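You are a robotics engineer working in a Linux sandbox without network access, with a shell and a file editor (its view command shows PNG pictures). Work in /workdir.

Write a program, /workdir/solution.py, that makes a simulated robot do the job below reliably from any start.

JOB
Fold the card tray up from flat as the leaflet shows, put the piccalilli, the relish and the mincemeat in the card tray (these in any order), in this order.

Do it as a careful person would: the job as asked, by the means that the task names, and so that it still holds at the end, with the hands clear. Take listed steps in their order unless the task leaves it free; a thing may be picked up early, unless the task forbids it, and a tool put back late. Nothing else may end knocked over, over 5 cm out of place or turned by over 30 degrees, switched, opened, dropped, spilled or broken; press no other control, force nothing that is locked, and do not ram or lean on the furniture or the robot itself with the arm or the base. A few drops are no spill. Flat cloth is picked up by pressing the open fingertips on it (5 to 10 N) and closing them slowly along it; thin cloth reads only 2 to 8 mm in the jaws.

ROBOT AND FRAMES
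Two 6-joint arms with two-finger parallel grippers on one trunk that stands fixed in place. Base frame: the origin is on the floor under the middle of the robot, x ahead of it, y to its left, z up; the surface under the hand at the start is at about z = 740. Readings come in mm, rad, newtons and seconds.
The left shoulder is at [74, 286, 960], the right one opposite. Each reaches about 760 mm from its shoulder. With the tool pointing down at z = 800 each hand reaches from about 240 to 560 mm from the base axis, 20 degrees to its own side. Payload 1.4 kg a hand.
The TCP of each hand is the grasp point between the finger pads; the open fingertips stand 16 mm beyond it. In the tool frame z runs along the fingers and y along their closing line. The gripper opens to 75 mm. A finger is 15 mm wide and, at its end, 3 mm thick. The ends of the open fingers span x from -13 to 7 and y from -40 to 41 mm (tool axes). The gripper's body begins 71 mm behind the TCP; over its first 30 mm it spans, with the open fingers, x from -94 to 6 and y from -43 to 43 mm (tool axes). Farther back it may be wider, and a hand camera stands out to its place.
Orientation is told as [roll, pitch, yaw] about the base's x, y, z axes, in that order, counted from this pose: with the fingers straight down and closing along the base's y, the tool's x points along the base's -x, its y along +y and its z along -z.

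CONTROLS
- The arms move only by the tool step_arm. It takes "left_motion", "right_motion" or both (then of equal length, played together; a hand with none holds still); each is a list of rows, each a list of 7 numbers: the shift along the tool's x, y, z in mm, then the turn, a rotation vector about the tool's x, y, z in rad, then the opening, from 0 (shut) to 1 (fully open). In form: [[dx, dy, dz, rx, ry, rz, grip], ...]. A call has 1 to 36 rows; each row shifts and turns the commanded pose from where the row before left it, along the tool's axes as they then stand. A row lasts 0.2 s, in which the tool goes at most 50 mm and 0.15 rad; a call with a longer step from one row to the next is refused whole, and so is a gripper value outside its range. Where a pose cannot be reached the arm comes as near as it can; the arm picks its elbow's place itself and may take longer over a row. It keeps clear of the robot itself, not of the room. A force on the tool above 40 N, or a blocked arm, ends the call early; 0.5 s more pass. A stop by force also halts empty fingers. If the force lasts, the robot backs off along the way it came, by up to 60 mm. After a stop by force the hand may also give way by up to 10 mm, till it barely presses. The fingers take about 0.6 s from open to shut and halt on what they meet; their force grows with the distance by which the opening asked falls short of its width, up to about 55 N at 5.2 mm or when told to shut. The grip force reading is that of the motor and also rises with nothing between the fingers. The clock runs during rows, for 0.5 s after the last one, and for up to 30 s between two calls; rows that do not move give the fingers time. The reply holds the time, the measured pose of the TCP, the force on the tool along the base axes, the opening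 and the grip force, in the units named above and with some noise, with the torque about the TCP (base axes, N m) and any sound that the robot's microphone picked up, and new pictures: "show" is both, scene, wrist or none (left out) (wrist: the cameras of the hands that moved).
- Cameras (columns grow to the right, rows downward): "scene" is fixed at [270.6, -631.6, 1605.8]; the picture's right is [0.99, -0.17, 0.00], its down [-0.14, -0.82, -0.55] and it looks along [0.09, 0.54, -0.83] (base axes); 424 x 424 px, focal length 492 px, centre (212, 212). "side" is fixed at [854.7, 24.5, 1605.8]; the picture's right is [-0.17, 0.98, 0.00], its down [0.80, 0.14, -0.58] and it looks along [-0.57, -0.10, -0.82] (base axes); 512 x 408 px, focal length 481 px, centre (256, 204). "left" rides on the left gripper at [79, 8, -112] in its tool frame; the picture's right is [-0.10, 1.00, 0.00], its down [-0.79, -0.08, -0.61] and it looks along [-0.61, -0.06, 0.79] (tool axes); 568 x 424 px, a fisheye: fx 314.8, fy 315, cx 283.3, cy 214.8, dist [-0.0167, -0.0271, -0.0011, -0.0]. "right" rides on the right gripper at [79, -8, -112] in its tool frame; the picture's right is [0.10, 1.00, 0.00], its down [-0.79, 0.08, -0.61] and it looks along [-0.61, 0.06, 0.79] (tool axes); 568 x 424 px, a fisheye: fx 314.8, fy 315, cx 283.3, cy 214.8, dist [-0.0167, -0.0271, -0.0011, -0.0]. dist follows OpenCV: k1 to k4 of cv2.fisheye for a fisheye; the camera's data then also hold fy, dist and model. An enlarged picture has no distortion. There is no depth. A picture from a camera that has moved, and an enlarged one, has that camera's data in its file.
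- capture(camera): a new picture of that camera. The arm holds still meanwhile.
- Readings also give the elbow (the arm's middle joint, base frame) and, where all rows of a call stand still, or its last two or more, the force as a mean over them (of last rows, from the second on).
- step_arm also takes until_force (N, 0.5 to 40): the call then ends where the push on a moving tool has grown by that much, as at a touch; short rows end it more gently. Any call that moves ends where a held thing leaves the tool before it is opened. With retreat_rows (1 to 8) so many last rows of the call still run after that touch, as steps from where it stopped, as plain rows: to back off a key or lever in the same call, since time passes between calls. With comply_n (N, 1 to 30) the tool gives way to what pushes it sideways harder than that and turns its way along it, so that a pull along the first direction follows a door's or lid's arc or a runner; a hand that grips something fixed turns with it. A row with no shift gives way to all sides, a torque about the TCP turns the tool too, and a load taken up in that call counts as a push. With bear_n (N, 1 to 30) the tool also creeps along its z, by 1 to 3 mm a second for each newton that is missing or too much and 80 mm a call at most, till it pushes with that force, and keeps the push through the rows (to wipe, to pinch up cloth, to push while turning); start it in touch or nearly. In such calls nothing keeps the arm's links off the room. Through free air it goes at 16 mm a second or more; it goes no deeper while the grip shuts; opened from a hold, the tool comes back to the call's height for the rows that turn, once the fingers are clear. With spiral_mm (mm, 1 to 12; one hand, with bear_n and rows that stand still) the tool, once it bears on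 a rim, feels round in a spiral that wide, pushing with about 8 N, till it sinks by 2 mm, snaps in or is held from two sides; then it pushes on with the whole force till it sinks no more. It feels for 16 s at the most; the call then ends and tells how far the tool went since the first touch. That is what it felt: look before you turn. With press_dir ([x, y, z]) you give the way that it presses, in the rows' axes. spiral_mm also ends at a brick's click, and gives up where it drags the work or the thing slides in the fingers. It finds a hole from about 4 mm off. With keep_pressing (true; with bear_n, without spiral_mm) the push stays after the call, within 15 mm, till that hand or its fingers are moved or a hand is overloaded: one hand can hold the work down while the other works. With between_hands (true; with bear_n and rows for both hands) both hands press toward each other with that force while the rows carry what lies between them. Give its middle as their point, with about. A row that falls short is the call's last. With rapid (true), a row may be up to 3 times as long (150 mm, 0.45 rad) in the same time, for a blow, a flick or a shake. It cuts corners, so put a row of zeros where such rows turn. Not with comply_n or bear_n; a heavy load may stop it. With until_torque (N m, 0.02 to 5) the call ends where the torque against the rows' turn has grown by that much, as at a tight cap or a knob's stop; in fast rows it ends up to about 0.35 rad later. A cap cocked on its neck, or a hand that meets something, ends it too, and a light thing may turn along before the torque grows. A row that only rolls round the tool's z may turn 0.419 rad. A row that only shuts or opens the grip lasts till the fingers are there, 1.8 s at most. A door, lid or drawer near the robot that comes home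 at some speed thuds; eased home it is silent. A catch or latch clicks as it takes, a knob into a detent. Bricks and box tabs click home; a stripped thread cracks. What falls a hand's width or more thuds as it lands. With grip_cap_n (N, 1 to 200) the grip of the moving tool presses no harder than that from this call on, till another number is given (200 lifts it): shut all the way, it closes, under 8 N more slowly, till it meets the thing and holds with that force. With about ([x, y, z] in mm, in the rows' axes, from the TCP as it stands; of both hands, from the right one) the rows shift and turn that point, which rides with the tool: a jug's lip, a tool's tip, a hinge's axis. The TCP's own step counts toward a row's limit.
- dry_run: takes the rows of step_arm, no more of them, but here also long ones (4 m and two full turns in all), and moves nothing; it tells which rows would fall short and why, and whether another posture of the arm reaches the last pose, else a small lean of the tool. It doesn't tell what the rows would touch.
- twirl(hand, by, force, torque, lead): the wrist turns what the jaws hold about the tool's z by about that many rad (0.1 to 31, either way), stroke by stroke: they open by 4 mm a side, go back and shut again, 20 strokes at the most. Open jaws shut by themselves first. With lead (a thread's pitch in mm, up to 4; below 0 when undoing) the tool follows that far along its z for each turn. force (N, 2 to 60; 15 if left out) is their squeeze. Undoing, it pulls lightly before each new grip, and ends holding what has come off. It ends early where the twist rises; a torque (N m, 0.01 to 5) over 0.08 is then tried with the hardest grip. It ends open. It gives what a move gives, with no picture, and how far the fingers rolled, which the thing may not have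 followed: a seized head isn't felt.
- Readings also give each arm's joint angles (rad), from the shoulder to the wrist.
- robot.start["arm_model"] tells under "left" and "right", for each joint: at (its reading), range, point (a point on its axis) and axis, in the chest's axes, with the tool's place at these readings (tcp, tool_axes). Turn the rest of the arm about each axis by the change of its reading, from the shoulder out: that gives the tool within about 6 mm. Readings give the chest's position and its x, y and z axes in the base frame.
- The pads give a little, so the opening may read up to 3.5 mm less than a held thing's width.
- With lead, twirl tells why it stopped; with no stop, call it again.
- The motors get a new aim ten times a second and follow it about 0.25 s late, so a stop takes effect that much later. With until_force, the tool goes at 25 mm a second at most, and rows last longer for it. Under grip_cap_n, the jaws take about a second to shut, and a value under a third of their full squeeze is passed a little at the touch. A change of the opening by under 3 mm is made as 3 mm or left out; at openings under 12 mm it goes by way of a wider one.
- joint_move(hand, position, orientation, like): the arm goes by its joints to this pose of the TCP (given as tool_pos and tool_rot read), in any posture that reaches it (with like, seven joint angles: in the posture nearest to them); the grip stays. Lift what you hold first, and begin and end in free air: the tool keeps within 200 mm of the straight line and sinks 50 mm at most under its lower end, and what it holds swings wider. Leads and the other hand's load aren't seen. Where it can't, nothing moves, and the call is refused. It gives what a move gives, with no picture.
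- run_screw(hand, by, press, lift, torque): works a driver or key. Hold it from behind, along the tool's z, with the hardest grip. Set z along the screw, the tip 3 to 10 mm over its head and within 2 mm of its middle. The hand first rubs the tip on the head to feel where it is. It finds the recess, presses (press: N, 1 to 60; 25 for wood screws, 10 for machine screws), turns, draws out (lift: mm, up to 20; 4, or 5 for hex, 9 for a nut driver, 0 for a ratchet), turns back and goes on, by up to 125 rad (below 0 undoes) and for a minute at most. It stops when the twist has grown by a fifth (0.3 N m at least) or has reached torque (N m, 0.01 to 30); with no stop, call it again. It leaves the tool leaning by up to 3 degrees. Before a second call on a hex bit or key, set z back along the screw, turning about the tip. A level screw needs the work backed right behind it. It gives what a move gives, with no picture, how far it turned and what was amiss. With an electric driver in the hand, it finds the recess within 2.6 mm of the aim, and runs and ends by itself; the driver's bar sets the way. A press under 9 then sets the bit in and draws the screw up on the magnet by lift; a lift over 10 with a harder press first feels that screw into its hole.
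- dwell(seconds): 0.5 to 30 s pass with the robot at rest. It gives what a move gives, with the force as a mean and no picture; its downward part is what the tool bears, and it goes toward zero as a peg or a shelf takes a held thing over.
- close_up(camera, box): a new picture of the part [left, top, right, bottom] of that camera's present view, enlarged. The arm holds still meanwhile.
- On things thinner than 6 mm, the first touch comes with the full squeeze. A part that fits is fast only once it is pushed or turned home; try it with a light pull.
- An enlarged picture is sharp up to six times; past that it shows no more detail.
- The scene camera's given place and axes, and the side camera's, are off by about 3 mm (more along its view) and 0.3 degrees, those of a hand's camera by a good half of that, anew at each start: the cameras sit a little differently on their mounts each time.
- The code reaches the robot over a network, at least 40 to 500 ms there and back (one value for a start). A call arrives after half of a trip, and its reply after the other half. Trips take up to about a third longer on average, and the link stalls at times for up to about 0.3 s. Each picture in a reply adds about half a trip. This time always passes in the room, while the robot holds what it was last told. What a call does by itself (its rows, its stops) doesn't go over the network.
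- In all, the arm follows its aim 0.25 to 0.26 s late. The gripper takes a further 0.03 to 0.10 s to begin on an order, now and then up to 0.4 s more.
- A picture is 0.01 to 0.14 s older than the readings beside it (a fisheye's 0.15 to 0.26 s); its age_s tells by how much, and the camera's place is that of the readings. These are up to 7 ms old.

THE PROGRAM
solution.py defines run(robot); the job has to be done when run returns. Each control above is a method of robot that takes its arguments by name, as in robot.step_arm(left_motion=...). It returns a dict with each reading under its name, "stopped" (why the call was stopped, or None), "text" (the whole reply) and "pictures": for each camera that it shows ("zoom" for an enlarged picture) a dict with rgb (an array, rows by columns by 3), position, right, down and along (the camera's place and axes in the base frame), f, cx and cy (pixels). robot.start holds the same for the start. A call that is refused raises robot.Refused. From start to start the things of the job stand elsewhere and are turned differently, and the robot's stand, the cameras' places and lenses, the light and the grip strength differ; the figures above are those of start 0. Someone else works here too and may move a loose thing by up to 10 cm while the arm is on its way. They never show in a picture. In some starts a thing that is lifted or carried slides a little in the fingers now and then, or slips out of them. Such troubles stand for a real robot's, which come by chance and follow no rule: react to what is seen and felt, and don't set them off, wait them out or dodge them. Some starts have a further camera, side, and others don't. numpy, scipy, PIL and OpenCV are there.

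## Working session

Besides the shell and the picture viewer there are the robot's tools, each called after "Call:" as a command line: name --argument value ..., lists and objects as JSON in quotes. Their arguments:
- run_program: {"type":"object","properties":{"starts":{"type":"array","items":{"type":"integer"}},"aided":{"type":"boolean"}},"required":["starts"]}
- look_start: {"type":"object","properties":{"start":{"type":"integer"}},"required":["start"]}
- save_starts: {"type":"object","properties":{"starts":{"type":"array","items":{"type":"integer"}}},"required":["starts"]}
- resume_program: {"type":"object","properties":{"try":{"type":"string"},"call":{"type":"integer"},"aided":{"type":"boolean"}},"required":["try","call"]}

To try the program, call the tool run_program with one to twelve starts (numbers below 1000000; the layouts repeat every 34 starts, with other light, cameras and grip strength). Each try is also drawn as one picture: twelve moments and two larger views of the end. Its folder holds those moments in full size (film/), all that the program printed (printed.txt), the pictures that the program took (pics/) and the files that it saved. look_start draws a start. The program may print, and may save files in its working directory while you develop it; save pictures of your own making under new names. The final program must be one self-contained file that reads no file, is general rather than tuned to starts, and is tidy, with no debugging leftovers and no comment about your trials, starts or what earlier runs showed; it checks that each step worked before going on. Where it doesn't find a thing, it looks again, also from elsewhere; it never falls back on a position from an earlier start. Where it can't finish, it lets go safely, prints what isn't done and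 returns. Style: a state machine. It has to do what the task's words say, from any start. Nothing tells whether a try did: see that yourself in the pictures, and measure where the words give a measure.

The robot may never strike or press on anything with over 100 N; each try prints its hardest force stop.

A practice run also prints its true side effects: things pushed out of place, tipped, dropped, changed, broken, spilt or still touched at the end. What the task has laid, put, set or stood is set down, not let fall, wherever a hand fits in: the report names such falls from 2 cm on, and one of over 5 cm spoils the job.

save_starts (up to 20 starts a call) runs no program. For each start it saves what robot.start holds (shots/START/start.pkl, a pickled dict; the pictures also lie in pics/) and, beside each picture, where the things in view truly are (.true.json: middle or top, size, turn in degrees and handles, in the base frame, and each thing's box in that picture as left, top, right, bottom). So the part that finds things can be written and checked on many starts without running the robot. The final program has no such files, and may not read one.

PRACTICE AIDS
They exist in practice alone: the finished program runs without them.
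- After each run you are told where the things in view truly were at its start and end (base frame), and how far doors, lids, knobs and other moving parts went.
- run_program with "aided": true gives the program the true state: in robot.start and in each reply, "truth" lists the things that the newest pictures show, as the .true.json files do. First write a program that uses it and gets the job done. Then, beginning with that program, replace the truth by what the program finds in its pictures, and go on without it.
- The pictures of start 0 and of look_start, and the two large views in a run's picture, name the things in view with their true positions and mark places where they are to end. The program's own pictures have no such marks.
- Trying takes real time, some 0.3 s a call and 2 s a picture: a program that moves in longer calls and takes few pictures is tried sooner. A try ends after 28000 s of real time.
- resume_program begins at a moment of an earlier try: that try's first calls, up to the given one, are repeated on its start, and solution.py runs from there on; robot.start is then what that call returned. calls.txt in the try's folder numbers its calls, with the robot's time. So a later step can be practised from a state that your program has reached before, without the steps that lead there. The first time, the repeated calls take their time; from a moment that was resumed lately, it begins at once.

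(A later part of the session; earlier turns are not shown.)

```bash
cd /workdir; cat src/90_job.py src/40_tray.py
```

```text
# --------------------------------------------------------------------------- job

JARS = 3
SLOT = 62.0                     # from the tray's middle to the outer jars
MAX_TRIES = 8                   # of one step

# Poses to look from: x, y (toward the hand's own side) and z of the fingertips, heading and lean.
SURVEY_POSES = ((330, 160, 200, 0, 8), (340, 400, 200, 0, 8), (400, 330, 190, -90, 0),
                (400, 170, 170, -60, 0), (330, 200, 180, 30, 20))
SECOND_SURVEY_POSES = ((420, 250, 240, 0, 20), (380, 430, 200, 45, 10), (440, 300, 200, -70, 10),
                       (300, 300, 180, -100, 0), (400, 150, 160, 0, 0))
TRAY_POSES = ((-25, 140, 165, 0, 0), (0, 150, 180, -90, 0))
CALIBRATION_POSES = TRAY_POSES + ((-40, 150, 110, -120, 0), (10, 150, 110, -50, 25), (40, 160, 110, -20, -15),
                                  (40, 120, 120, 50, 0))


class Job:
    """The state machine.  Each state does its work and returns the next state with its arguments."""

    def __init__(self, robot):
        self.arms = Arms(robot)
        self.tray = self.home = None
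        self.jars = []                          # x and y of each jar, in the base frame
        self.jars_in_doubt = False
        self.held = None                        # number and grip of the jar in a hand
        self.batches = []                       # sightings of the flat blank
        self.tuned = False
        self.clicks = collections.Counter()     # heard at each end
        self.locked = set()                     # ends whose tabs are home
        self.tries = collections.Counter()

    def run(self):
        state = (self.survey,)
        while state:
            try:
                state = state[0](*state[1:])
            except Trouble as trouble:
                print(f"{state[0].__name__}: {trouble}")
                state = (self.recover,) if self.allowed(self.recover, limit=20) else None
        self.report()

    def allowed(self, *step, limit=MAX_TRIES):
        """Count a try of a step; False once it has been tried too often."""
        self.tries[step] += 1
        return self.tries[step] <= limit

    # ---- looking

    def views_from(self, frame, poses):
        """Pictures of both hands from these poses, or from nearer the robot where there is no room."""
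        def viewpoint(sign, x, y, z, heading, lean):
            ways = [Way((x - back, sign * y, z), leaned(sign * heading, lean), FULL) for back in range(0, 101, 20)]
            return self.arms.roomiest(ways, lambda way: {sign: [way]})

        self.arms.frame, views = frame, []
        for pose in poses:
            self.arms.move({sign: [viewpoint(sign, *pose), wait()] for sign in SIGNS})
            self.arms.make_exact()
            views += [self.arms.picture(sign) for sign in SIGNS]
        return views

    def calibrate(self, views, frame, sightings):
        """Add views of the flat blank to the arms' calibration."""
        for _ in range(2):
            frame = calibrate(self.arms.calibration, self.batches + [(frame, sightings)])[-1]
            sightings = [seen for view in views if (seen := sight_blank(view, frame))]
        self.batches.append((frame, sightings))
        self.tray = self.tray.at(calibrate(self.arms.calibration, self.batches)[-1])
        self.arms.recalibrated()

    def see_jars(self, views):
        self.jars = find_jars(views, np.arange(170, 780, 1.5), np.arange(-620, 620, 1.5))[:JARS]

    def check_jars(self, views):
        """Measure the jars in the tray anew; doubt the rest if one shows in the way or is gone from the tray."""
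        x, y = self.home.x, self.home.y
        seen = find_jars(views, np.arange(x - 200, x + 200, 1.5), np.arange(y - 420, y + 420, 1.5))
        missing = set(self.loaded())
        for jar in seen:
            number = next((k for k, known in enumerate(self.jars) if norm(jar - known) < 22), None)
            if number in missing:
                missing.remove(number)
                self.jars[number] = jar
            elif number is None and in_the_way(jar, self.tray.frame, self.home)[0]:
                self.jars_in_doubt |= self.arms.surroundings.support(jar)[0] > 0
        self.jars_in_doubt |= bool(missing)

    def survey(self):
        """Find the blank, the jars and the free room on the table."""
        views = []
        for poses in (SURVEY_POSES, SECOND_SURVEY_POSES):
            views += self.views_from(Frame(), poses)
            frame, sightings = find_blank(views)
            if all(sum(seen.view.calibration.sign == s for seen in sightings) >= 2 for s in SIGNS):
                self.tray, self.batches = Tray.flat(frame), []
                self.calibrate(views, frame, sightings)
                self.see_jars(views)
                if len(self.jars) == JARS:
                    break
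        if self.tray is None:
            return (self.survey,) if self.allowed(self.survey, limit=1) else None
        self.arms.surroundings = Room(views, self.tray.frame, self.jars)
        self.home = choose_home(self.arms)
        return (self.decide,)

    def seek_jars(self):
        """Look the whole table over for the jars."""
        views = []
        for poses in (SURVEY_POSES, SECOND_SURVEY_POSES):
            views += self.views_from(Frame(), poses)
            self.see_jars(views)
            if len(self.jars) == JARS:
                break
        self.jars_in_doubt = False
        return (self.look,)

    def look(self):
        """Measure the tray from above its working place, or from elsewhere if it is not seen well."""
        views = []
        over = replace(self.home, y=np.clip(self.tray.frame.y, -80, 110))
        for frame, poses in ((over, TRAY_POSES), (Frame(), SURVEY_POSES)):
            views += self.views_from(frame, poses)
            tray, share = fit_tray(views, self.tray)
            if share > 0.85 - 0.12 * (JARS if self.jars_in_doubt and self.locked else len(self.loaded())):
                self.tray = tray
                self.check_jars(views)
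                return (self.decide,)
        raise Trouble("the tray is not seen as it should be")

    def tune(self):
        """Calibrate the arms where they will fold, and feel for the height of the fingertips."""
        views = self.views_from(self.home, CALIBRATION_POSES)
        frame = fit_tray(views[:4], self.tray)[0].frame
        self.calibrate(views, frame, [seen for view in views if (seen := sight_blank(view, frame))])
        arms = self.arms
        arms.frame = self.tray.frame
        arms.move({s: [Way((-10, s * 140, 110), DOWN, 0)] for s in SIGNS})
        landed = arms.land({s: Way((-10, s * 140, CARD - 3), DOWN, 0) for s in SIGNS})
        arms.move({s: [Way(landed[s], rows=3, force=(0, 0, -18)), wait()] for s in SIGNS})
        errors = {s: CARD - arms.where(s)[2] for s in SIGNS}
        arms.move({s: [Way(rows=2), Way(landed[s] + vec(0, 0, 110)), above(s)] for s in SIGNS})
        for sign in SIGNS:
            arms.calibration[sign].tip_lift += errors[sign]
        arms.recalibrated()
        self.tuned = True
        return (self.decide,)

    # ---- deciding

    def place(self, number):
        """Where a jar stands in the tray's frame."""
        return self.tray.frame.from_base((*self.jars[number], TABLE))[:2]

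    def loaded(self):
        """The numbers of the jars that stand in the tray."""
        inside = vec(HALF_WIDTH - 15, HALF_LENGTH - 20)
        return [k for k in range(len(self.jars)) if self.locked and (abs(self.place(k)) < inside).all()]

    def loose(self):
        """The numbers of the jars that are not in the tray, the nearest to it first."""
        return sorted(set(range(len(self.jars))) - set(self.loaded()), key=lambda k: norm(self.place(k)))

    def is_astray(self, fold):
        """Whether the tray has to go to its working place before this step."""
        frame = self.tray.frame
        off = max(norm(frame.origin - self.home.origin) / 30, abs(frame.yaw - self.home.yaw) / 6)
        if not 0.25 < off < 1:
            return off >= 1
        here, there = (room_for(self.arms, tray, [fold]) for tray in (self.tray, self.tray.at(self.home)))
        return here < min(ENOUGH_ROOM, there - 5)

    def next_fold(self):
        """The next step of folding with its arguments, or None.  Two tries at pressing a wall are enough."""
        needed = folds_needed(self.tray, self.home, [end for end in SIGNS if end not in self.locked])
        return next((fold for fold in needed if fold[0] is not press_wall or self.tries[(self.fold, *fold)] < 2), None)

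    def next_step(self):
        if (self.jars_in_doubt or len(self.jars) < JARS) and self.tries[self.seek_jars,] < (8 if self.jars_in_doubt else 2):
            return (self.seek_jars,)
        if len(self.locked) == 2:
            return (self.load, self.loose()[0]) if self.loose() else None
        for number in self.loose():
            if in_the_way(self.jars[number], self.tray.frame, self.home)[0]:
                return self.park, number
        fold = self.next_fold()
        if self.is_astray(fold):
            return (self.fold, shift_tray, self.home) if max(map(self.tray.wall, SIGNS)) > 55 else (self.drag,)
        return (self.fold, *fold) if self.tuned else (self.tune,)

    def decide(self):
        step = self.next_step()
        return step if step and self.allowed(*step) else (self.finish,)

    # ---- folding

    def drag(self):
        Mover(self.arms, self.tray, self.jars).drag(self.home)
        self.tray = self.tray.at(self.home)
        return (self.look,)

    def fold(self, step, *arguments):
        self.arms.frame, clicks = self.tray.frame, self.arms.clicks
        try:
            self.tray = step(self.arms, self.tray, *arguments)
        finally:
            if step in (roll_end, press_end):
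                self.clicks[arguments[0]] += self.arms.clicks - clicks
        if step is press_end and self.clicks[arguments[0]] * self.tries[(self.fold, step, *arguments)] >= TABS:
            self.locked.add(arguments[0])
        return (self.look,)

    # ---- jars

    def mover_for(self, number):
        return Mover(self.arms, self.tray, self.jars[:number] + self.jars[number + 1:])

    def pick_up(self, mover, number, grip):
        """Take a jar; False if it is not where it was.  The jars are in doubt till it stands again."""
        sign, self.jars_in_doubt = grip[0], True
        self.arms.frame = self.home
        self.arms.move({sign: [Way((0, sign * 220, 160))], -sign: [Way((0, -sign * 300, 180), across(-sign), FULL)]})
        self.arms.frame = Frame()
        seen = mover.hover(self.jars[number], grip)
        if seen is None or norm(seen - self.jars[number]) > 25:
            return False
        self.jars[number] = seen
        mover.take(seen, grip)
        self.held = number, grip
        return True

    def put_down(self, mover, spot, heading, floor=0.0):
        number, grip = self.held
        mover.set_down(grip, spot, heading, floor)
        self.jars[number], self.held, self.jars_in_doubt = spot, None, False

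    def park(self, number):
        """Stand a jar aside, where a hand can later take it from straight above."""
        mover = self.mover_for(number)
        grip, spot, heading = mover.plan_parking(self.jars[number], self.home)
        if not self.pick_up(mover, number, grip):
            return (self.decide,)
        mover.carry(grip, self.jars[number], spot, heading)
        self.put_down(mover, spot, heading)
        return (self.decide,) if any(in_the_way(self.jars, self.tray.frame, self.home)) else (self.look,)

    def free_slots(self):
        """Where along the tray a further jar fits."""
        taken = np.array([self.place(number)[1] for number in self.loaded()])

        def gap(y):
            return abs(y - taken).min(initial=np.inf) - 2 * JAR_RADIUS

        return [y for y in (-SLOT, 0, SLOT) if gap(y) > 6] or [max(np.arange(-SLOT - 6, SLOT + 7), key=gap)]

    def load(self, number):
        mover, frame = self.mover_for(number), self.tray.frame
        plan = mover.plan_loading(self.jars[number], self.free_slots())
        if plan is None:
            return self.park, number
        grip, spot, heading = plan
        if not self.pick_up(mover, number, grip):
            return (self.decide,)
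        mover.carry(grip, self.jars[number], spot, heading, OVER_RIM)
        now = fit_tray([self.arms.picture(-grip[0])], self.tray)[0].frame
        if norm(now.origin - frame.origin) > 18:
            raise Trouble("the tray has been moved")
        self.put_down(mover, spot, heading, CARD)
        return (self.look,)

    # ---- ending

    def let_go(self):
        """Stop pushing, open the hands a little and draw them back and up, one after the other."""
        arms = self.arms
        arms.frame = Frame()
        for sign in SIGNS:
            arms.attempt({sign: [Way(rows=2), wait(3, min(FULL, arms.width(sign) + 22))]})
        for sign in sorted(SIGNS, key=lambda s: -arms.where(s)[2]):
            here, axes = arms.where(sign), arms.aim[sign].axes
            if here[2] < 130:
                backs = [here - reach * axes[:, 2] for reach in (55, 25, 0)]
                any(arms.attempt({sign: [Way(back, rows=3), Way((*back[:2], top))]})
                    for top in (140, 90) for back in backs)

    def recover(self):
        if self.held:
            (number, grip), self.held = self.held, None
            mover = self.mover_for(number)
            if mover.holds_jar(grip[0]):
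                mover.put_back(grip, self.jars[number])
        self.let_go()
        return (self.look if self.home else self.survey,)

    def finish(self):
        self.arms.frame = self.home
        self.arms.attempt({s: [Way((0, s * 260, 200), opening=FULL)] for s in SIGNS})
        return None

    def report(self):
        undone = []
        if self.tray is None:
            undone.append("the blank was not found")
        elif len(self.locked) < 2:
            undone.append("the tray is not folded and locked")
        if len(self.loaded()) < JARS:
            undone.append(f"{JARS - len(self.loaded())} of the jars are not in the tray")
        print("Not done: " + "; ".join(undone) if undone else "Done: the tray is folded and holds the three jars.")


def run(robot):
    Job(robot).run()
# -------------------------------------------------------------------------- tray

CARD = 3.0                                  # thickness; the hinges lie in its middle
HALF_WIDTH, HALF_LENGTH = 56.5, 113.3       # of the base
WALL_HEIGHT, WALL_END = 48.5, 110.0         # of a long wall; the ears hinge on its ends
OUTER, TOP, INNER = 48.0, 6.8, 46.1         # the three panels of an end
TABS = 2                                    # on the edge of each end's last panel
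BLANK_WIDTH = HALF_WIDTH + WALL_HEIGHT      # half sizes of the flat blank
BLANK_LENGTH = HALF_LENGTH + OUTER + TOP + INNER
JAR_RADIUS, JAR_HEIGHT, LID_RADIUS, LABEL_RADIUS = 26.0, 70.0, 22.5, 17.0


def box(a0, a1, b0, b1):
    return [(a0, b0), (a1, b0), (a1, b1), (a0, b1)]


def sample_outline(corners, step=5.0):
    """Points along a counter-clockwise outline, and the outward normals there."""
    points, normals = [], []
    for a, b in zip(np.array(corners, float), np.roll(corners, -1, 0)):
        length = norm(b - a)
        along = (b - a) / length
        for t in np.linspace(2.5, length - 2.5, int(length / step)):
            points.append(a + t * along)
            normals.append((along[1], -along[0]))
    return np.array(points), np.array(normals)


def split_outline(corners, step=30.0):
    """The outline with its long sides split, as a fisheye bends them."""
    sides = zip(np.array(corners, float), np.roll(corners, -1, 0))
    return np.vstack([np.linspace(a, b, int(norm(b - a) / step) + 1, endpoint=False) for a, b in sides])


EAR_SHAPE = [(3.5, 0), (46, 0), (44.5, 27), (30.5, 52), (7.5, 52), (3.5, 48)]
END_SHAPES = [box(-58.3, 58.3, 0, OUTER), box(-54, 54, 0, TOP), [(-54, 0), (54, 0), (51.3, INNER), (-51.3, INNER)]]
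SHAPES = ([box(-HALF_WIDTH, HALF_WIDTH, -HALF_LENGTH, HALF_LENGTH)]
          + [box(0, WALL_HEIGHT, -WALL_END, WALL_END), EAR_SHAPE, EAR_SHAPE] * 2 + END_SHAPES * 2)
OUTLINES = [split_outline(shape) for shape in SHAPES]


def edge_samples():
    """Panel, place and normal of points on the panels' edges, leaving out the tabs."""
    rows = []
    for panel, shape in enumerate(SHAPES):
        for point, normal in zip(*sample_outline(shape)):
            if not (shape is END_SHAPES[2] and normal[1] > 0.9 and 18 < abs(point[0]) < 42):
                rows.append([panel, *point, *normal])
    rows = np.array(rows)
    return rows[:, 0].astype(int), rows[:, 1:3], rows[:, 3:5]


EDGE_PANELS, EDGE_POINTS, EDGE_NORMALS = edge_samples()

# A tray is told by 15 numbers: x, y and yaw of its frame, and its hinges (0 flat, 90 folded).
POSE = [0, 1, 2]
WALL = {1: 3, -1: 4}
EAR = {(1, 1): 5, (1, -1): 6, (-1, 1): 7, (-1, -1): 8}      # by end and side
CHAIN = {1: [9, 10, 11], -1: [12, 13, 14]}                  # outer, top and inner hinge


class Tray:
    def __init__(self, values):
        self.values = np.array(values, float)

    @classmethod
    def flat(cls, frame):
        return cls([frame.x, frame.y, frame.yaw] + [0] * 12)

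    @property
    def frame(self):
        return Frame(*self.values[POSE])

    def wall(self, side):
        return self.values[WALL[side]]

    def ear(self, end, side):
        return self.values[EAR[end, side]]

    def outer(self, end):
        return self.values[CHAIN[end][0]]

    def flap(self, end):
        """Angle between the table and the last panel of an end."""
        return self.values[CHAIN[end]].sum()

    def but(self, index, value):
        values = self.values.copy()
        values[index] = value
        return Tray(values)

    def at(self, frame):
        return self.but(POSE, astuple(frame))

    def panels(self):
        """For each panel: its origin, its two axes and the normal of its inner face."""
        x, y, z = np.eye(3)
        panels = [(z * CARD / 2, x, y, z)]
        for side in SIGNS:
            c, s = cos_sin(self.wall(side))
            hinge, up, inward = vec(side * HALF_WIDTH, 0, CARD / 2), side * c * x + s * z, c * z - side * s * x
            panels.append((hinge, up, y, inward))
            for end in SIGNS:
                c, s = cos_sin(self.ear(end, side))
                panels.append((hinge + end * WALL_END * y, up, end * c * y + s * inward, c * inward - end * s * y))
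        for end in SIGNS:
            hinge = vec(0, end * HALF_LENGTH, CARD / 2)
            for length, angle in zip((OUTER, TOP, INNER), np.cumsum(self.values[CHAIN[end]])):
                c, s = cos_sin(angle)
                panels.append((hinge, x, end * c * y + s * z, c * z - end * s * y))
                hinge = hinge + length * panels[-1][2]
        panels = np.array(panels) @ self.frame.axes.T
        panels[:, 0] += self.frame.origin
        return panels

    def faces(self, eye):
        """The panels as they are seen from `eye`: each by the face that looks that way."""
        panels = self.panels()
        facing = np.sign(((eye - panels[:, 0]) * panels[:, 3]).sum(1))
        panels[:, 0] += facing[:, None] * panels[:, 3] * CARD / 2
        return panels

    def edges(self, eye):
        """The edge samples in the base frame, and their outward normals."""
        faces = self.faces(eye)[EDGE_PANELS]
        span = faces[:, 1:3]
        return (faces[:, 0] + np.einsum("nk,nki->ni", EDGE_POINTS, span),
                np.einsum("nk,nki->ni", EDGE_NORMALS, span))

    def polygons(self, eye):
        return [face[0] + outline @ face[1:3] for face, outline in zip(self.faces(eye), OUTLINES)]
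```

```bash
cd /workdir; cat dev/hook.py tmp/dev.sh tmp/brief.sh tmp/build.sh
```

```text
# ======== dev hook
import pickle, builtins, base64, zlib, time, traceback
np.set_printoptions(precision=1,suppress=True,linewidth=200)
_L=open('log.txt','w')
def print(*a,**k): builtins.print(*a,file=_L,flush=True)
OPT=dict(truth_hinges=False,stop=None,resume=None,verbose=False,save_views=True,first=None)
class Spy:
    def __init__(s,r): s.r=r; s.n=0; s.truth={}; s.start=r.start; s.Refused=r.Refused; s.pics=[]; s.note(r.start); s.t=0
    def note(s,r):
        for x in r.get('truth') or []: s.truth[x['name']]=x
        s.t=r.get('t',s.t if hasattr(s,'t') else 0)
    def __getattr__(s,name):
        def call(**k):
            s.n+=1; r=getattr(s.r,name)(**k); s.note(r)
            x=[l[:110] for l in r['text'].split('\n') if l and not l.startswith(('stops so','t:','left_','right_','chest','left joints','right joints','stopped','picture','truth','left:','right:'))]
            if r.get('stopped') or (x and name!='capture'): print('   #%d'%s.n,name,(r.get('stopped') or '')[:110],*x)
            return r
        return call
def true_tray(spy,ref=None):
    T=spy.truth
    if 'card tray' not in T: return None
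    t=T['card tray']; ref=0 if ref is None else ref; yaw=(t['yaw']-90-ref+90)%180-90+ref; flip=abs((t['yaw']-90-yaw+180)%360-180)<90
    f={'front':'back','back':'front','left':'right','right':'left'} if flip else {}
    g=lambda n:T.get('card tray '+' '.join(f.get(w,w) for w in n.split()),{'now':np.nan})['now']
    return Tray([*t['centre'][:2],yaw,g('back wall'),g('front wall')]+[g(f'{e} {s} ear') for e in('left','right') for s in('back','front')]+[g(f'{e} {n}') for e in('left','right') for n in('outer wall','wall top','inner wall')])
def fmt(v):
    r=lambda a:' '.join('%.0f'%x for x in a)
    return f'{v[0]:.0f},{v[1]:.0f},{v[2]:.1f} W {r(v[3:5])} E {r(v[5:9])} L {r(v[9:12])} R {r(v[12:15])}'
_fit=fit_tray; _pic=Arms.picture; _move=Arms.move
def picture(self,sign):
    p=self.robot.capture(camera=HANDS[sign])['pictures'][HANDS[sign]]; v=View(p,self.joints(sign),self.calibration[sign])
    v.raw={k:(cv2.imencode('.png',x)[1] if k=='rgb' else x) for k,x in p.items()}; return v
Arms.picture=picture
def raw(views): return [(v.raw,v.joints,v.calibration.sign,v.calibration.values.copy(),v.calibration.tip_lift) for v in views]
def fit_tray(views,expected,*a,**k):
    spy=JOB.arms.robot; t0=time.time(); tray,share=_fit(views,expected,*a,**k); T=true_tray(spy,tray.values[2])
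    if OPT['save_views']: pickle.dump((raw(views),expected.values,None if T is None else T.values,tray.values),open('look%03d.pkl'%spy.n,'wb'))
    if T is None: print('   fit',fmt(tray.values),'%.2f'%share)
    else:
        e=tray.values-T.values; print('   true',fmt(T.values),'| err',e[:3],{i:round(x) for i,x in enumerate(e) if i>2 and abs(x)>(1.5 if i<5 else 7)},'%.2f'%share,'tilt',spy.truth['card tray']['tilt'])
        if OPT['truth_hinges']: tray=tray.but(slice(3,15),np.where(np.isnan(T.values[3:]),tray.values[3:],T.values[3:])); share=1
    return tray,share
def move(self,ways,*a,**k):
    if type(self) is Arms and LABEL in OPT.get('split',()) and len(ways)==1 and len(list(ways.values())[0])>1:
        (g,W),=ways.items()
        for w in W:
            if not w.keep or w.opening is not None or w.rows>3: move(self,{g:[w]},*a,**k)
        return
    _move(self,ways,*a,**k); v=OPT['verbose']
    if v and (STATE in v or LABEL in v):
        spy=self.robot; s='   #%d '%spy.n
        for g in ways:
            A=self.aim[g]; p=self.where(g); s+=f"{HANDS[g][0]} {p} e{p-self.frame.from_base(A.position+A.axes@A.tip)} F{self.force(g).round()} w{self.width(g)} g{self.grip_force(g):.0f} "
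        if spy.truth and OPT.get('peek',True):
            spy.note(spy.r.capture(camera=HANDS[list(ways)[0]])); spy.n+=1; s+='\n        '+fmt(true_tray(spy,self.frame.yaw).values)+' t%d'%spy.truth['card tray']['tilt']
        print(s)
Arms.move=move
def enc(x):
    if isinstance(x,Frame): return ('F',astuple(x))
    return ('N',x.__name__,hasattr(x,'__self__')) if callable(x) else x
def dec(job,x):
    if isinstance(x,tuple) and x and x[0]=='F': return Frame(*x[1])
    if isinstance(x,tuple) and x and x[0]=='N': return getattr(job,x[1]) if x[2] else globals()[x[1]]
    return x
def snapshot(job):
    d=dict(job.__dict__); d.pop('survey',None); a=d.pop('arms'); A={k:v for k,v in a.__dict__.items() if k not in('robot','reply','surroundings')}
    if job.tuned: d['batches']=[]
    d['batches']=[(astuple(f),[(s.view.joints,s.view.calibration.sign,s.place,s.axes,s.weights) for s in S]) for f,S in d['batches']]
    d['tray']=job.tray and job.tray.values; d['home']=job.home and astuple(job.home); d['room']={k:v.astype(np.float16) for k,v in a.surroundings.__dict__.items()}
    d['tries']={tuple(map(enc,k)):v for k,v in job.tries.items()}
    A['frame']=astuple(A['frame']); A['calibration']={s:(c.values,c.tip_lift) for s,c in A['calibration'].items()}; A['aim']={s:dict(x.__dict__) for s,x in A['aim'].items()}
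    return d,A
def restore(job,d,A):
    a=job.arms; a.__dict__.update(A); a.frame=Frame(*A['frame']); a.calibration={s:Calibration(s,*c) for s,c in A['calibration'].items()}; a.aim={s:Aim(**x) for s,x in A['aim'].items()}
    job.__dict__.update(d); job.tray=Tray(d['tray']); job.home=Frame(*d['home']); room=Room.__new__(Room); room.__dict__.update({k:v.astype(float) for k,v in d['room'].items()}); del job.room
    a.surroundings=room; job.tries=collections.Counter({tuple(dec(job,x) for x in k):v for k,v in d['tries'].items()})
    def view(q,s): v=View.__new__(View); v.joints=q; v.calibration=a.calibration[s]; return v
    job.batches=[(Frame(*f),[Sighting(view(q,s),*r) for q,s,*r in S]) for f,S in d['batches']]
def jars_text(job):
    T=job.arms.robot.truth; s=str(np.array(job.jars).round().astype(int).tolist()).replace(' ','')
    return s+' true '+' '.join('%d,%d,%d'%(*T[n]['centre'][:2],T[n]['centre'][2]-775)+(' TILT%d'%T[n]['tilt'] if T[n]['tilt']>2 else '') for n in('piccalilli','relish','mincemeat') if n in T) if T else s
def wrap(name):
    f=getattr(Job,name)
    def g(self,*a):
        global STATE,LABEL
        spy=self.arms.robot; label=(a[0].__name__,*[x for x in a[1:] if not isinstance(x,Frame)]) if name=='fold' else (name,*a); STATE=label[0]; LABEL=label
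        if name not in('decide','look'):
            print('@%d t%.0f'%(spy.n,spy.t),*label)
            if self.home: open('state%03d.pkl'%spy.n,'wb').write(zlib.compress(pickle.dumps((spy.n,name,tuple(map(enc,a)),*snapshot(self)))))
            if name=='recover' and OPT.get('no_recover'): return None
            SEEN[label]+=1
            if label[0] in OPT.get('once',()) and SEEN[label]>1: return None
            if SEEN[label]>OPT.get('most',9) and name not in('recover','seek_jars'): return None
            if OPT['stop'] and label[:len(OPT['stop'])]==OPT['stop']: return None
        r=f(self,*a)
        if name=='survey' and self.home: print('   blank',fmt(self.tray.values)[:16],'home',astuple(self.home),'jars',jars_text(self))
        if name=='seek_jars' or name=='look' and self.loaded(): print('   jars',jars_text(self))
        if name=='tune':
            C=self.arms.calibration; fr,S=self.batches[-1]
            print('   res',np.array([norm(s.view.camera()[0]+200*s.view.camera()[1][:,2]-self.tray.frame.to_base(s.place+200*s.axes[:,2])) for s in S]).max().round(1),len(S),'lift',np.array([C[s].tip_lift for s in SIGNS]))
        return r
    g.__name__=name; setattr(Job,name,g)
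LABEL=None; SEEN=collections.Counter()
for _n in 'survey seek_jars look tune decide drag fold park load recover finish stand_up'.split():
    if hasattr(Job,_n): wrap(_n)
def run(robot):
    global JOB,STATE
    STATE=''; spy=Spy(robot)
    if OPT['resume']:
        n,name,a,d,A=pickle.loads(zlib.decompress(base64.b64decode(OPT['resume']))); spy.n=n
        spy.start=spy.dwell(seconds=.5); JOB=Job(spy); restore(JOB,d,A); nxt=OPT['first'] or (name,*[dec(JOB,x) for x in a])
        JOB.survey=lambda:(getattr(JOB,nxt[0]),*nxt[1:])
    else: JOB=Job(spy)
    try: JOB.run()
    except SystemExit: pass
    except Exception: print(traceback.format_exc()); raise
    print('end #%d t%.0f'%(spy.n,spy.t),'clicks',JOB.arms.clicks)
#!/bin/bash
# dev.sh "opt=..,opt=.." [statefile] [extra.py]
cd /workdir; cat src/*.py dev/hook.py > solution.py; echo "OPT.update($1)" >> solution.py
if [ -n "$2" ]; then echo "OPT['resume']='$(base64 -w0 $2)'" >> solution.py; fi
if [ -n "$3" ]; then cat $3 >> solution.py; fi
python3 -m py_compile solution.py
#!/bin/bash
# brief.sh run [width] [from-regex] : one line per step
for d in /workdir/runs/$1*; do echo "== $(basename $d)"; grep -v '^   #[0-9]* [lr] \[' $d/log.txt | grep -v '^        ' | sed 's/ | err.*tilt/ t/; s/the commanded pose is now.*//; s/(the readings.*//; s/ t[0-9]* / /; s/step_arm stopped in//; s/-0 /0 /g; s/row [0-9]* (\(.\)[a-z]* hand): the held thing left the tool;/\1-slack/; s/step_arm *heard://' | awk '/^@/{printf "\n%s",$0;next}{printf " %s",$0}' | sed 's/   */ /g; s/ true / /; s/ t 0//; s/ E 0 0 0 0//; s/ L 0 0 0 R 0 0 0//; s/ L 0 [0-2] 5[1-4] R 0 [0-2] 5[1-4]//' | sed -n "/${3:-@}/,\$p" | cut -c1-${2:-170}; echo; done
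#!/bin/bash
cd /workdir; cat src/*.py "$@" > solution.py; python3 -m py_compile solution.py
```

```bash
cd /workdir; tmp/brief.sh 087_start8 170 | head -80
```

```text
== 087_start8
@0 survey blank 422,-57,-16.8 W home (392, -10, -11) jars [[387,298],[460,-304],[595,-57]] 395,297,0 466,-304,0 604,-58,0
@17 park 1
@26 park 0
@29 seek_jars jars [[319,295],[542,-315],[595,-57]] 328,294,0 548,-314,0 604,-58,0 true 430,-57,-17.0 W 0 0 0
@50 park 0 430,-57,-17.0 W 0 0 0
@66 drag 400,-17,-12.0 W 0 0 0
@76 tune 400,-17,-12.0 W 0 0 0 res 2.4 12 lift [1.2 1.8]
@98 pry_flap 1 400,-17,-12.0 W 0 0 L 0 2 32 R 0 0 0 0
@109 crease_flap 1 398,-22,-12.0 W 0 0 L 0 0 54 R 0 0 0 0
@117 pry_flap -1 398,-22,-12.0 W 0 0 L 0 0 54 R 0 0 33 0
@128 crease_flap -1 399,-11,-12.0 W 0 0 L 0 0 53 R 0 -1 53 0
@136 raise_wall -1 407,-14,-11.0 W 1 65 E 0 0 1 0 L 0 3 54 R 0 -1 53 0
@148 press_wall -1 #150 row 13 (right hand): the force on the tool passed its limit at 40 N fold: stopped in row 13 (right hand): the force on the tool passed its limit a
@150 recover 470,-21,-13.0 W 1 65 E 0 0 1 0 L 0 3 53 R 0 -1 53 0
@160 park 2
@170 park 1 470,-21,-13.0 W 1 65 E 0 0 1 0 L 0 3 53 R 0 -1 53 0
@186 shift_tray fold: a pose is out of the left arm's reach
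@186 recover 470,-21,-13.0 W 1 65 E 0 0 1 0 L 0 3 53 R 0 -1 53 0
@194 shift_tray fold: a pose is out of the left arm's reach
@194 recover 470,-21,-13.0 W 1 65 E 0 0 1 0 L 0 3 53 R 0 -1 53 0
@202 shift_tray fold: a pose is out of the left arm's reach
@202 recover 470,-21,-13.0 W 1 65 E 0 0 1 0 L 0 3 53 R 0 -1 53 0
@210 shift_tray Not done: the tray is not folded and locked; 3 of the jars are not in the tray end #210 clicks 0
```

```bash
cd /workdir; tmp/brief.sh 087_start20 190 raise_wall | head -14; tmp/brief.sh 087_start16 150 raise_wall | head -40
```

```text
== 087_start20
@166 raise_wall -1 403,-13,-10.0 W 1 66 E 0 0 1 0 L 1 3 53 R 0 -1 53 0
@178 press_wall -1 #181 row 5 (right hand): the force on the tool passed its limit at 40 N fold: stopped in row 5 (right hand): the force on the tool passed its limit at 40 N 
@181 recover 456,-13,-10.0 W 1 70 E 0 0 1 0 L 0 3 53 R 0 -1 53 0
@191 shift_tray fold: a pose is out of the left arm's reach
@191 recover 456,-13,-10.0 W 1 70 E 0 0 1 0 L 0 3 53 R 0 -1 53 0
@199 shift_tray fold: a pose is out of the left arm's reach
@199 recover 456,-13,-10.0 W 1 70 E 0 0 1 0 L 0 3 53 R 0 -1 53 0
@207 shift_tray fold: a pose is out of the left arm's reach
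@207 recover 456,-13,-10.0 W 1 70 E 0 0 1 0 L 0 3 53 R 0 -1 53 0
@215 shift_tray Not done: the tray is not folded and locked; 3 of the jars are not in the tray end #215 clicks 0

== 087_start16
@103 raise_wall -1 397,-7,-13.0 W 1 65 E 0 0 1 0 L 0 3 53 R 0 0 53 0
@115 press_wall -1 401,-8,-13.0 W 1 84 E 0 0 1 0 L 0 3 53 R 0 0 53 0
@126 shift_tray 396,-6,-13.0 W 1 84 E 0 0 1 0 L 0 3 53 R 0 0 53 0
@134 shift_tray 393,-6,-13.0 W 1 84 E 0 0 1 0 L 0 3 53 R 0 0 53 0
@142 raise_wall 1 385,-12,-13.0 W 65 83 L 0 2 53 R 1 0 53 0
@154 press_wall 1 382,-12,-13.0 W 83 83 0
@165 shift_tray 392,-5,-12.0 W 83 84 0
@173 fold_ear 1 1 396,-6,-9.0 W 83 84 E 84 0 0 0 0
@229 fold_ear 1 -1 398,-6,-10.0 W 83 84 E 84 90 0 0 0
@243 fold_ear -1 1 400,-7,-15.0 W 82 84 E 84 90 81 0 0
@258 fold_ear -1 -1 401,-9,-15.0 W 82 84 E 84 90 81 90 0
@272 lift_end 1 400,-9,-15.0 W 82 84 E 84 90 81 90 L 41 2 49 R 0 1 52 0
@286 roll_end 1 #293 l-slack 408,17,-17.0 W 82 80 E 84 87 72 90 L 52 22 72 R 0 1 52 0
@309 park 0 408,17,-17.0 W 82 80 E 84 87 72 90 L 52 22 72 R 0 1 52 0
@324 shift_tray Not done: the tray is not folded and locked; 3 of the jars are not in the tray end #324 clicks 0
```

```bash
cd /workdir; tmp/brief.sh 087_start21 130 raise_wall | head -30; tmp/brief.sh 087_start29 130 raise_wall | head -30;  tmp/brief.sh 087_start7 130 raise_wall | head -30
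```

```text
== 087_start21
@129 raise_wall -1 395,-4,-10.0 W 1 66 E 0 0 1 0 0
@141 press_wall -1 403,-5,-10.0 W 1 84 E 0 0 1 0 0
@152 raise_wall 1 385,-10,-10.0 W 66 83 0
@164 press_wall 1 381,-9,-10.0 W 82 83 0
@175 fold_ear 1 1 381,-5,-7.0 W 82 83 E 85 0 0 0 0
@231 fold_ear 1 -1 381,-4,-7.0 W 82 84 E 85 90 0 0 0
@245 fold_ear -1 1 380,-3,-12.0 W 80 84 E 85 90 80 0 0
@259 fold_ear -1 -1 380,-3,-12.0 W 80 84 E 85 90 79 89 0
@273 lift_end 1 380,-1,-11.0 W 80 84 E 85 90 79 89 L 39 1 54 R 0 0 53 0
@287 roll_end 1 #299 click, click 382,2,-12.0 W 87 88 E 90 90 79 89 L 89 85 94 R 0 0 53 0
@307 press_end 1 382,1,-12.0 W 88 88 E 90 90 79 89 L 89 85 94 R 0 0 53 0
@318 lift_end -1 382,1,-12.0 W 88 88 E 90 90 83 90 L 89 85 94 R 44 1 46 0
@332 roll_end -1 383,1,-12.0 W 88 88 E 90 90 85 88 L 89 85 94 R 52 39 75 0
@353 roll_end -1 #363 click, click 383,0,-11.0 W 89 89 E 90 90 90 90 L 89 85 94 R 90 80 99 0
@371 press_end -1 384,0,-11.0 W 89 89 E 90 90 90 90 L 89 85 94 R 89 92 87 0
@382 load 2 384,0,-11.0 W 89 89 E 90 90 90 90 L 89 85 94 R 89 92 87 0 true 384,0,-11.0 W 89 89 E 90 90 90 90 L 89 85 94 R 89 92 87
@401 load 0 384,0,-11.0 W 89 89 E 90 90 90 90 L 89 85 94 R 89 92 87 0 true 384,0,-11.0 W 89 89 E 90 90 90 90 L 89 85 94 R 89 92 87
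@420 load 1 384,0,-11.0 W 89 89 E 90 90 90 90 L 89 85 94 R 89 92 87 0 true 384,0,-11.0 W 89 89 E 90 90 90 90 L 89 85 94 R 89 92 87
@439 finish Done: the tray is folded and holds the three jars. end #440 clicks 4

== 087_start29
@127 raise_wall -1 397,-11,-10.0 W 1 66 E 1 0 1 0 L 1 2 53 R 0 1 53 0
@139 press_wall -1 403,-12,-10.0 W 1 85 E 1 -5 1 -5 0
@150 raise_wall 1 388,-16,-11.0 W 65 84 E 0 -4 0 -5 0
@162 press_wall 1 382,-14,-11.0 W 83 84 E 0 -4 0 -5 0
@173 shift_tray 394,-12,-11.0 W 83 85 E 0 -4 0 -5 0
@181 fold_ear 1 1 400,-13,-9.0 W 82 85 E 84 -4 0 -5 0
@237 fold_ear 1 -1 403,-14,-10.0 W 82 84 E 84 89 0 -5 0
@251 fold_ear -1 1 400,-16,-12.0 W 83 84 E 84 89 86 -5 0
@265 fold_ear -1 -1 399,-17,-13.0 W 83 85 E 84 89 86 89 0
@279 lift_end 1 398,-17,-13.0 W 82 85 E 84 89 86 89 L 39 2 52 R 0 1 52 0
@293 roll_end 1 #299 l-slack #301 l-slack 410,16,-18.0 W 80 78 E 84 87 68 89 L 52 24 72 R 0 1 52 0
@317 shift_tray 393,-13,-11.0 W 80 82 E 84 87 69 89 L 52 24 72 R 0 1 52 0
@325 press_end 1 394,-13,-12.0 W 82 82 E 81 87 69 89 L 46 24 72 R 0 1 52 0
@336 roll_end 1 #349 click, click 395,-13,-12.0 W 87 88 E 90 90 69 89 L 89 87 92 R 0 1 52 0
@357 press_end 1 395,-13,-12.0 W 88 88 E 90 90 69 89 L 89 89 90 R 0 1 52 0
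@368 lift_end -1 396,-13,-12.0 W 88 88 E 90 90 86 89 L 89 89 90 R 39 2 52 0
@382 roll_end -1 #393 click, click 397,-14,-11.0 W 89 89 E 90 90 90 90 L 89 89 91 R 90 82 98 0
@401 press_end -1 397,-14,-11.0 W 89 89 E 90 90 90 90 L 89 89 91 R 89 82 98 0
@412 load 0 397,-14,-11.0 W 89 89 E 90 90 90 90 L 89 89 91 R 89 82 98 0 true 397,-15,-11.0 W 89 89 E 90 90 90 90 L 89 89 91 R 89 8
@431 load 2 397,-15,-11.0 W 89 89 E 90 90 90 90 L 89 89 91 R 89 82 98 0 true 397,-15,-11.0 W 89 89 E 90 90 90 90 L 89 89 91 R 89 8
@450 load 1 397,-15,-11.0 W 89 89 E 90 90 90 90 L 89 89 91 R 89 82 98 0 true 397,-15,-11.0 W 89 89 E 90 90 90 90 L 89 89 91 R 89 8
@469 finish Done: the tray is folded and holds the three jars. end #470 clicks 4

== 087_start7
@137 raise_wall -1 396,-6,-9.0 W 1 65 E 1 0 0 0 L 1 2 53 R 0 -1 53 0
@149 press_wall -1 404,-8,-10.0 W 1 84 E 1 0 0 0 L 0 2 53 R 0 -1 53 0
@160 raise_wall 1 386,-9,-11.0 W 67 83 L 0 2 53 R 0 -1 53 0
@172 press_wall 1 380,-8,-10.0 W 84 83 L 0 2 53 R 0 -1 52 0
@183 fold_ear 1 1 383,-9,-7.0 W 82 83 E 85 0 0 0 0
@239 fold_ear 1 -1 382,-9,-7.0 W 82 84 E 85 89 0 0 0
@253 fold_ear -1 1 384,-12,-9.0 W 83 84 E 85 89 88 0 0
@267 fold_ear -1 -1 384,-12,-9.0 W 83 84 E 84 89 87 87 0
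@281 lift_end 1 383,-14,-9.0 W 82 84 E 85 89 87 87 L 39 2 53 R 0 0 52 0
@295 roll_end 1 #307 click, click 385,-14,-10.0 W 87 88 E 90 90 87 87 L 89 86 93 R 0 0 52 0
@315 press_end 1 386,-15,-10.0 W 88 88 E 90 90 87 87 L 89 87 92 R 0 0 52 0
@326 lift_end -1 386,-15,-10.0 W 88 88 E 90 90 88 88 L 89 87 93 R 35 1 54 0
@340 roll_end -1 387,-18,-9.0 W 88 88 E 90 90 88 88 L 89 87 93 R 52 38 77 0
@361 roll_end -1 #367 row 8 (right hand): the force on the tool passed its limit at 42 N fold: stopped in row 8 (right hand): the 
@367 recover 387,-16,-10.0 W 88 88 E 90 90 88 88 L 89 86 93 R 52 37 77 0
@379 roll_end -1 #390 click, click 388,-16,-9.0 W 89 89 E 90 90 90 90 L 89 86 93 R 90 80 99 0
@398 press_end -1 388,-17,-9.0 W 89 89 E 90 90 90 90 L 89 86 93 R 90 80 99 0
@409 load 0 388,-17,-9.0 W 89 89 E 90 90 90 90 L 89 86 93 R 90 80 99 0 true 388,-17,-9.0 W 89 89 E 90 90 90 90 L 89 86 93 R 90 80 
@428 load 2 388,-17,-9.0 W 89 89 E 90 90 90 90 L 89 86 93 R 90 80 99 0 true 388,-17,-9.0 W 89 89 E 90 90 90 90 L 89 86 93 R 90 80 
@446 load 1 388,-17,-9.0 W 89 89 E 90 90 90 90 L 89 86 93 R 90 80 99 0 true 388,-17,-9.0 W 89 89 E 90 90 90 90 L 89 86 93 R 90 80 
@464 finish Done: the tray is folded and holds the three jars. end #465 clicks 4
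```

```bash
cd /workdir; tmp/dev.sh "verbose=('press_wall',),split=(('press_wall',-1),),once=('press_wall',),no_recover=True,stop=('raise_wall',)" runs/087_start8/state148.pkl; cat tmp/vlog.sh
```

```text
#!/bin/bash
cd /workdir; d=${1:-$(ls -d runs/*|tail -1)}; echo $d
sed 's/^        [0-9]*,\(-*[0-9]*\),[-0-9.]* W/      W/; s/the commanded pose is now.*//; s/(the readings.*//; s/ | err.*//' $d/log.txt | awk '/^      W/{printf " |%s",$0;next}{printf "\n%s",$0}' | sed 's/  */ /g; s/\. / /g; s/\.\]/]/g; s/-0 /0 /g; s/ t0//; s/ r \[[^|]*|/ |/' | cut -c1-${2:-160}; echo; grep -A12 Traceback $d/printed.txt|tail -3
```

Call:
resume_program --try "087_start8" --call 148 --aided true

```text
start 8: the program ran to its end; ended at 346 s after 10 calls; force stops 1, the hardest at 40 N; side effects: fete tray is still touched; fete tray back is still touched; picture: runs/088_start8/film.png
truly, at the start (base frame, mm): card tray middle [430.0, -57.0, 741.0], turned 73.0 degrees; piccalilli middle [395.0, 297.0, 775.0], turned -58.0 degrees; card tray inside top [426.0, -56.0, 743.0], turned 73.0 degrees; relish middle [466.0, -304.0, 775.0], turned -100.0 degrees; mincemeat middle [604.0, -58.0, 775.0], turned -163.0 degrees; card tray left wall top middle [382.0, -215.0, 741.0], turned to -0.0 degrees (shut 90.0, open 0.0); card tray left inner wall middle [374.0, -240.0, 741.0], turned to -0.0 degrees (shut 90.0, open 0.0); card tray left back ear middle [315.0, -162.0, 741.0], turned to 0.0 degrees (shut 90.0, open 0.0); card tray left outer wall middle [390.0, -188.0, 741.0], turned to 0.0 degrees (shut 90.0, open 0.0); card tray left front ear middle [467.0, -208.0, 741.0], turned to -0.0 degrees (shut 90.0, open 0.0); card tray back wall middle [353.0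, -33.0, 741.0], turned to -0.0 degrees (shut 90.0, open 0.0); card tray right back ear middle [393.0, 95.0, 741.0], turned to -0.0 degrees (shut 90.0, open 0.0); card tray front wall middle [507.0, -80.0, 741.0], turned to -0.0 degrees (shut 90.0, open 0.0); card tray right outer wall middle [470.0, 75.0, 741.0], turned to 0.0 degrees (shut 90.0, open 0.0); card tray right wall top middle [478.0, 101.0, 741.0], turned to -0.0 degrees (shut 90.0, open 0.0); card tray right inner wall middle [485.0, 127.0, 741.0], turned to -0.0 degrees (shut 90.0, open 0.0)
truly, at the end (base frame, mm): card tray middle [427.0, -14.0, 741.0], turned 78.0 degrees; piccalilli middle [356.0, 419.0, 775.0], turned -58.0 degrees; card tray inside top [424.0, -13.0, 743.0], turned 78.0 degrees; relish middle [548.0, -314.0, 775.0], turned -85.0 degrees; mincemeat middle [604.0, -58.0, 775.0], turned -163.0 degrees; card tray back wall middle [380.0, -4.0, 764.0], turned to 108.3 degrees (shut 90.0, open 0.0); card tray front wall middle [506.0, -30.0, 742.0], turned to 1.2 degrees (shut 90.0, open 0.0); card tray left back ear middle [352.0, -135.0, 763.0], turned to -0.1 degrees (shut 90.0, open 0.0); card tray left outer wall middle [400.0, -148.0, 742.0], turned to 0.1 degrees (shut 90.0, open 0.0); card tray right back ear middle [406.0, 128.0, 763.0], turned to -0.0 degrees (shut 90.0, open 0.0); card tray left wall top middle [394.0, -175.0, 742.0], turned to -0.6 degrees (shut 90.0, open 0.0); card tray right outer wall middle [455.0, 121.0, 742.0], turned to 0.1 degrees (shut 90.0, open 0.0); card tray left front ear middle [478.0, -161.0, 742.0], turned to 0.6 degrees (shut 90.0, open 0.0); card tray left inner wall middle [391.0, -192.0, 760.0], turned to 52.7 degrees (shut 90.0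, open 0.0); card tray right inner wall middle [464.0, 164.0, 762.0], turned to 53.4 degrees (shut 90.0, open 0.0); card tray right wall top middle [461.0, 148.0, 742.0], turned to 2.9 degrees (shut 90.0, open 0.0)
truly, parts that move: card tray left wall top turns from 90 (shut) to 0 (open) degrees: -0 at the start, -0.6 to 9.5 on the way, -0.6 at the end; card tray left inner wall turns from 90 (shut) to 0 (open) degrees: -0 at the start, -0 to 68.8 on the way, 52.7 at the end; card tray left back ear turns from 90 (shut) to 0 (open) degrees: 0 at the start, -0.1 to 0.1 on the way, -0.1 at the end; card tray left outer wall turns from 90 (shut) to 0 (open) degrees: 0 at the start, -0.3 to 0.3 on the way, 0.1 at the end; card tray left front ear turns from 90 (shut) to 0 (open) degrees: -0 at the start, -0 to 0.6 on the way, 0.6 at the end; card tray back wall turns from 90 (shut) to 0 (open) degrees: -0 at the start, -0 to 108.3 on the way, 108.3 at the end; card tray right back ear turns from 90 (shut) to 0 (open) degrees: -0 at the start, -0 to 0.3 on the way, -0 at the end; card tray front wall turns from 90 (shut) to 0 (open) degrees: -0 at the start, -0 to 2.3 on the way, 1.2 at the end
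```

```bash
cd /workdir; tmp/vlog.sh runs/088_start8 190
```

```text
runs/088_start8

@149 t335 press_wall -1
 #150 l [ -1.2 257.7 169.5] e[-1.2 -2.3 -0.5] F[ 1 0 -0] w75.0 g0 | W 1 66 E 0 0 1 0 L 0 3 54 R 0 -1 53
 #152 | W 1 68 E 0 0 1 0 L 0 3 54 R 0 -1 53
 #154 | W 1 82 E 0 0 1 0 L 0 3 54 R 0 -1 53
 #156 | W 1 101 E 0 0 1 0 L 0 3 54 R 0 -1 53
 #158 step_arm stopped in row 4 (right hand): the force on the tool passed its limit at 40 N 
fold: stopped in row 4 (right hand): the force on the tool passed its limit at 40 N 
@158 t346 recover
Not done: the tray is not folded and locked; 3 of the jars are not in the tray
end #158 t346 clicks 0
```

```bash
cd /workdir; cut -c1-200 runs/088_start8/log.txt; tail -12 runs/088_start8/calls.txt | cut -c1-200; grep -c . runs/088_start8/calls.txt
```

```text
@149 t335 press_wall -1
   #150 l [ -1.2 257.7 169.5] e[-1.2 -2.3 -0.5] F[ 1. -0. -0.] w75.0 g0 r [ -0.9 -21.5   3.2] e[-0.9 -6.5  8.9] F[  5.   4. -14.] w74.4 g0 
        414,-15,-11.0 W 1 66 E 0 -0 1 -0 L 0 3 54 R 0 -1 53 t0
   #152 r [  0.7 -19.    3.9] e[ 0.7 -4.   0.4] F[  1.   1. -16.] w74.7 g0 
        414,-15,-11.0 W 1 68 E 0 -0 1 -0 L 0 3 54 R 0 -1 53 t0
   #154 r [ -1.7 -20.6   4.3] e[-1.7 -5.6 -0. ] F[  3.   2. -18.] w71.0 g0 
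        414,-15,-11.0 W 1 82 E 0 -0 1 -0 L 0 3 54 R 0 -1 53 t0
   #156 r [ -3.7 -23.    5.7] e[-3.7 -8.   0.7] F[  7.   4. -17.] w59.8 g0 
        414,-15,-11.0 W 1 101 E 0 -0 1 -0 L 0 3 54 R 0 -1 53 t0
   #158 step_arm stopped in row 4 (right hand): the force on the tool passed its limit at 40 N (the readings are from after the
fold: stopped in row 4 (right hand): the force on the tool passed its limit at 40 N (the readings are from after the stop); the commanded pose is now the measured one
@158 t346 recover
Not done: the tray is not folded and locked; 3 of the jars are not in the tray
end #158 t346 clicks 0
147 333.5 s capture
148 333.7 s capture
149 334.9 s dwell
150 339.2 s step_arm
151 339.4 s capture
152 340.5 s step_arm
153 340.7 s capture
154 342.5 s step_arm
155 342.7 s capture
156 344.0 s step_arm
157 344.1 s capture
158 345.8 s step_arm
158
```

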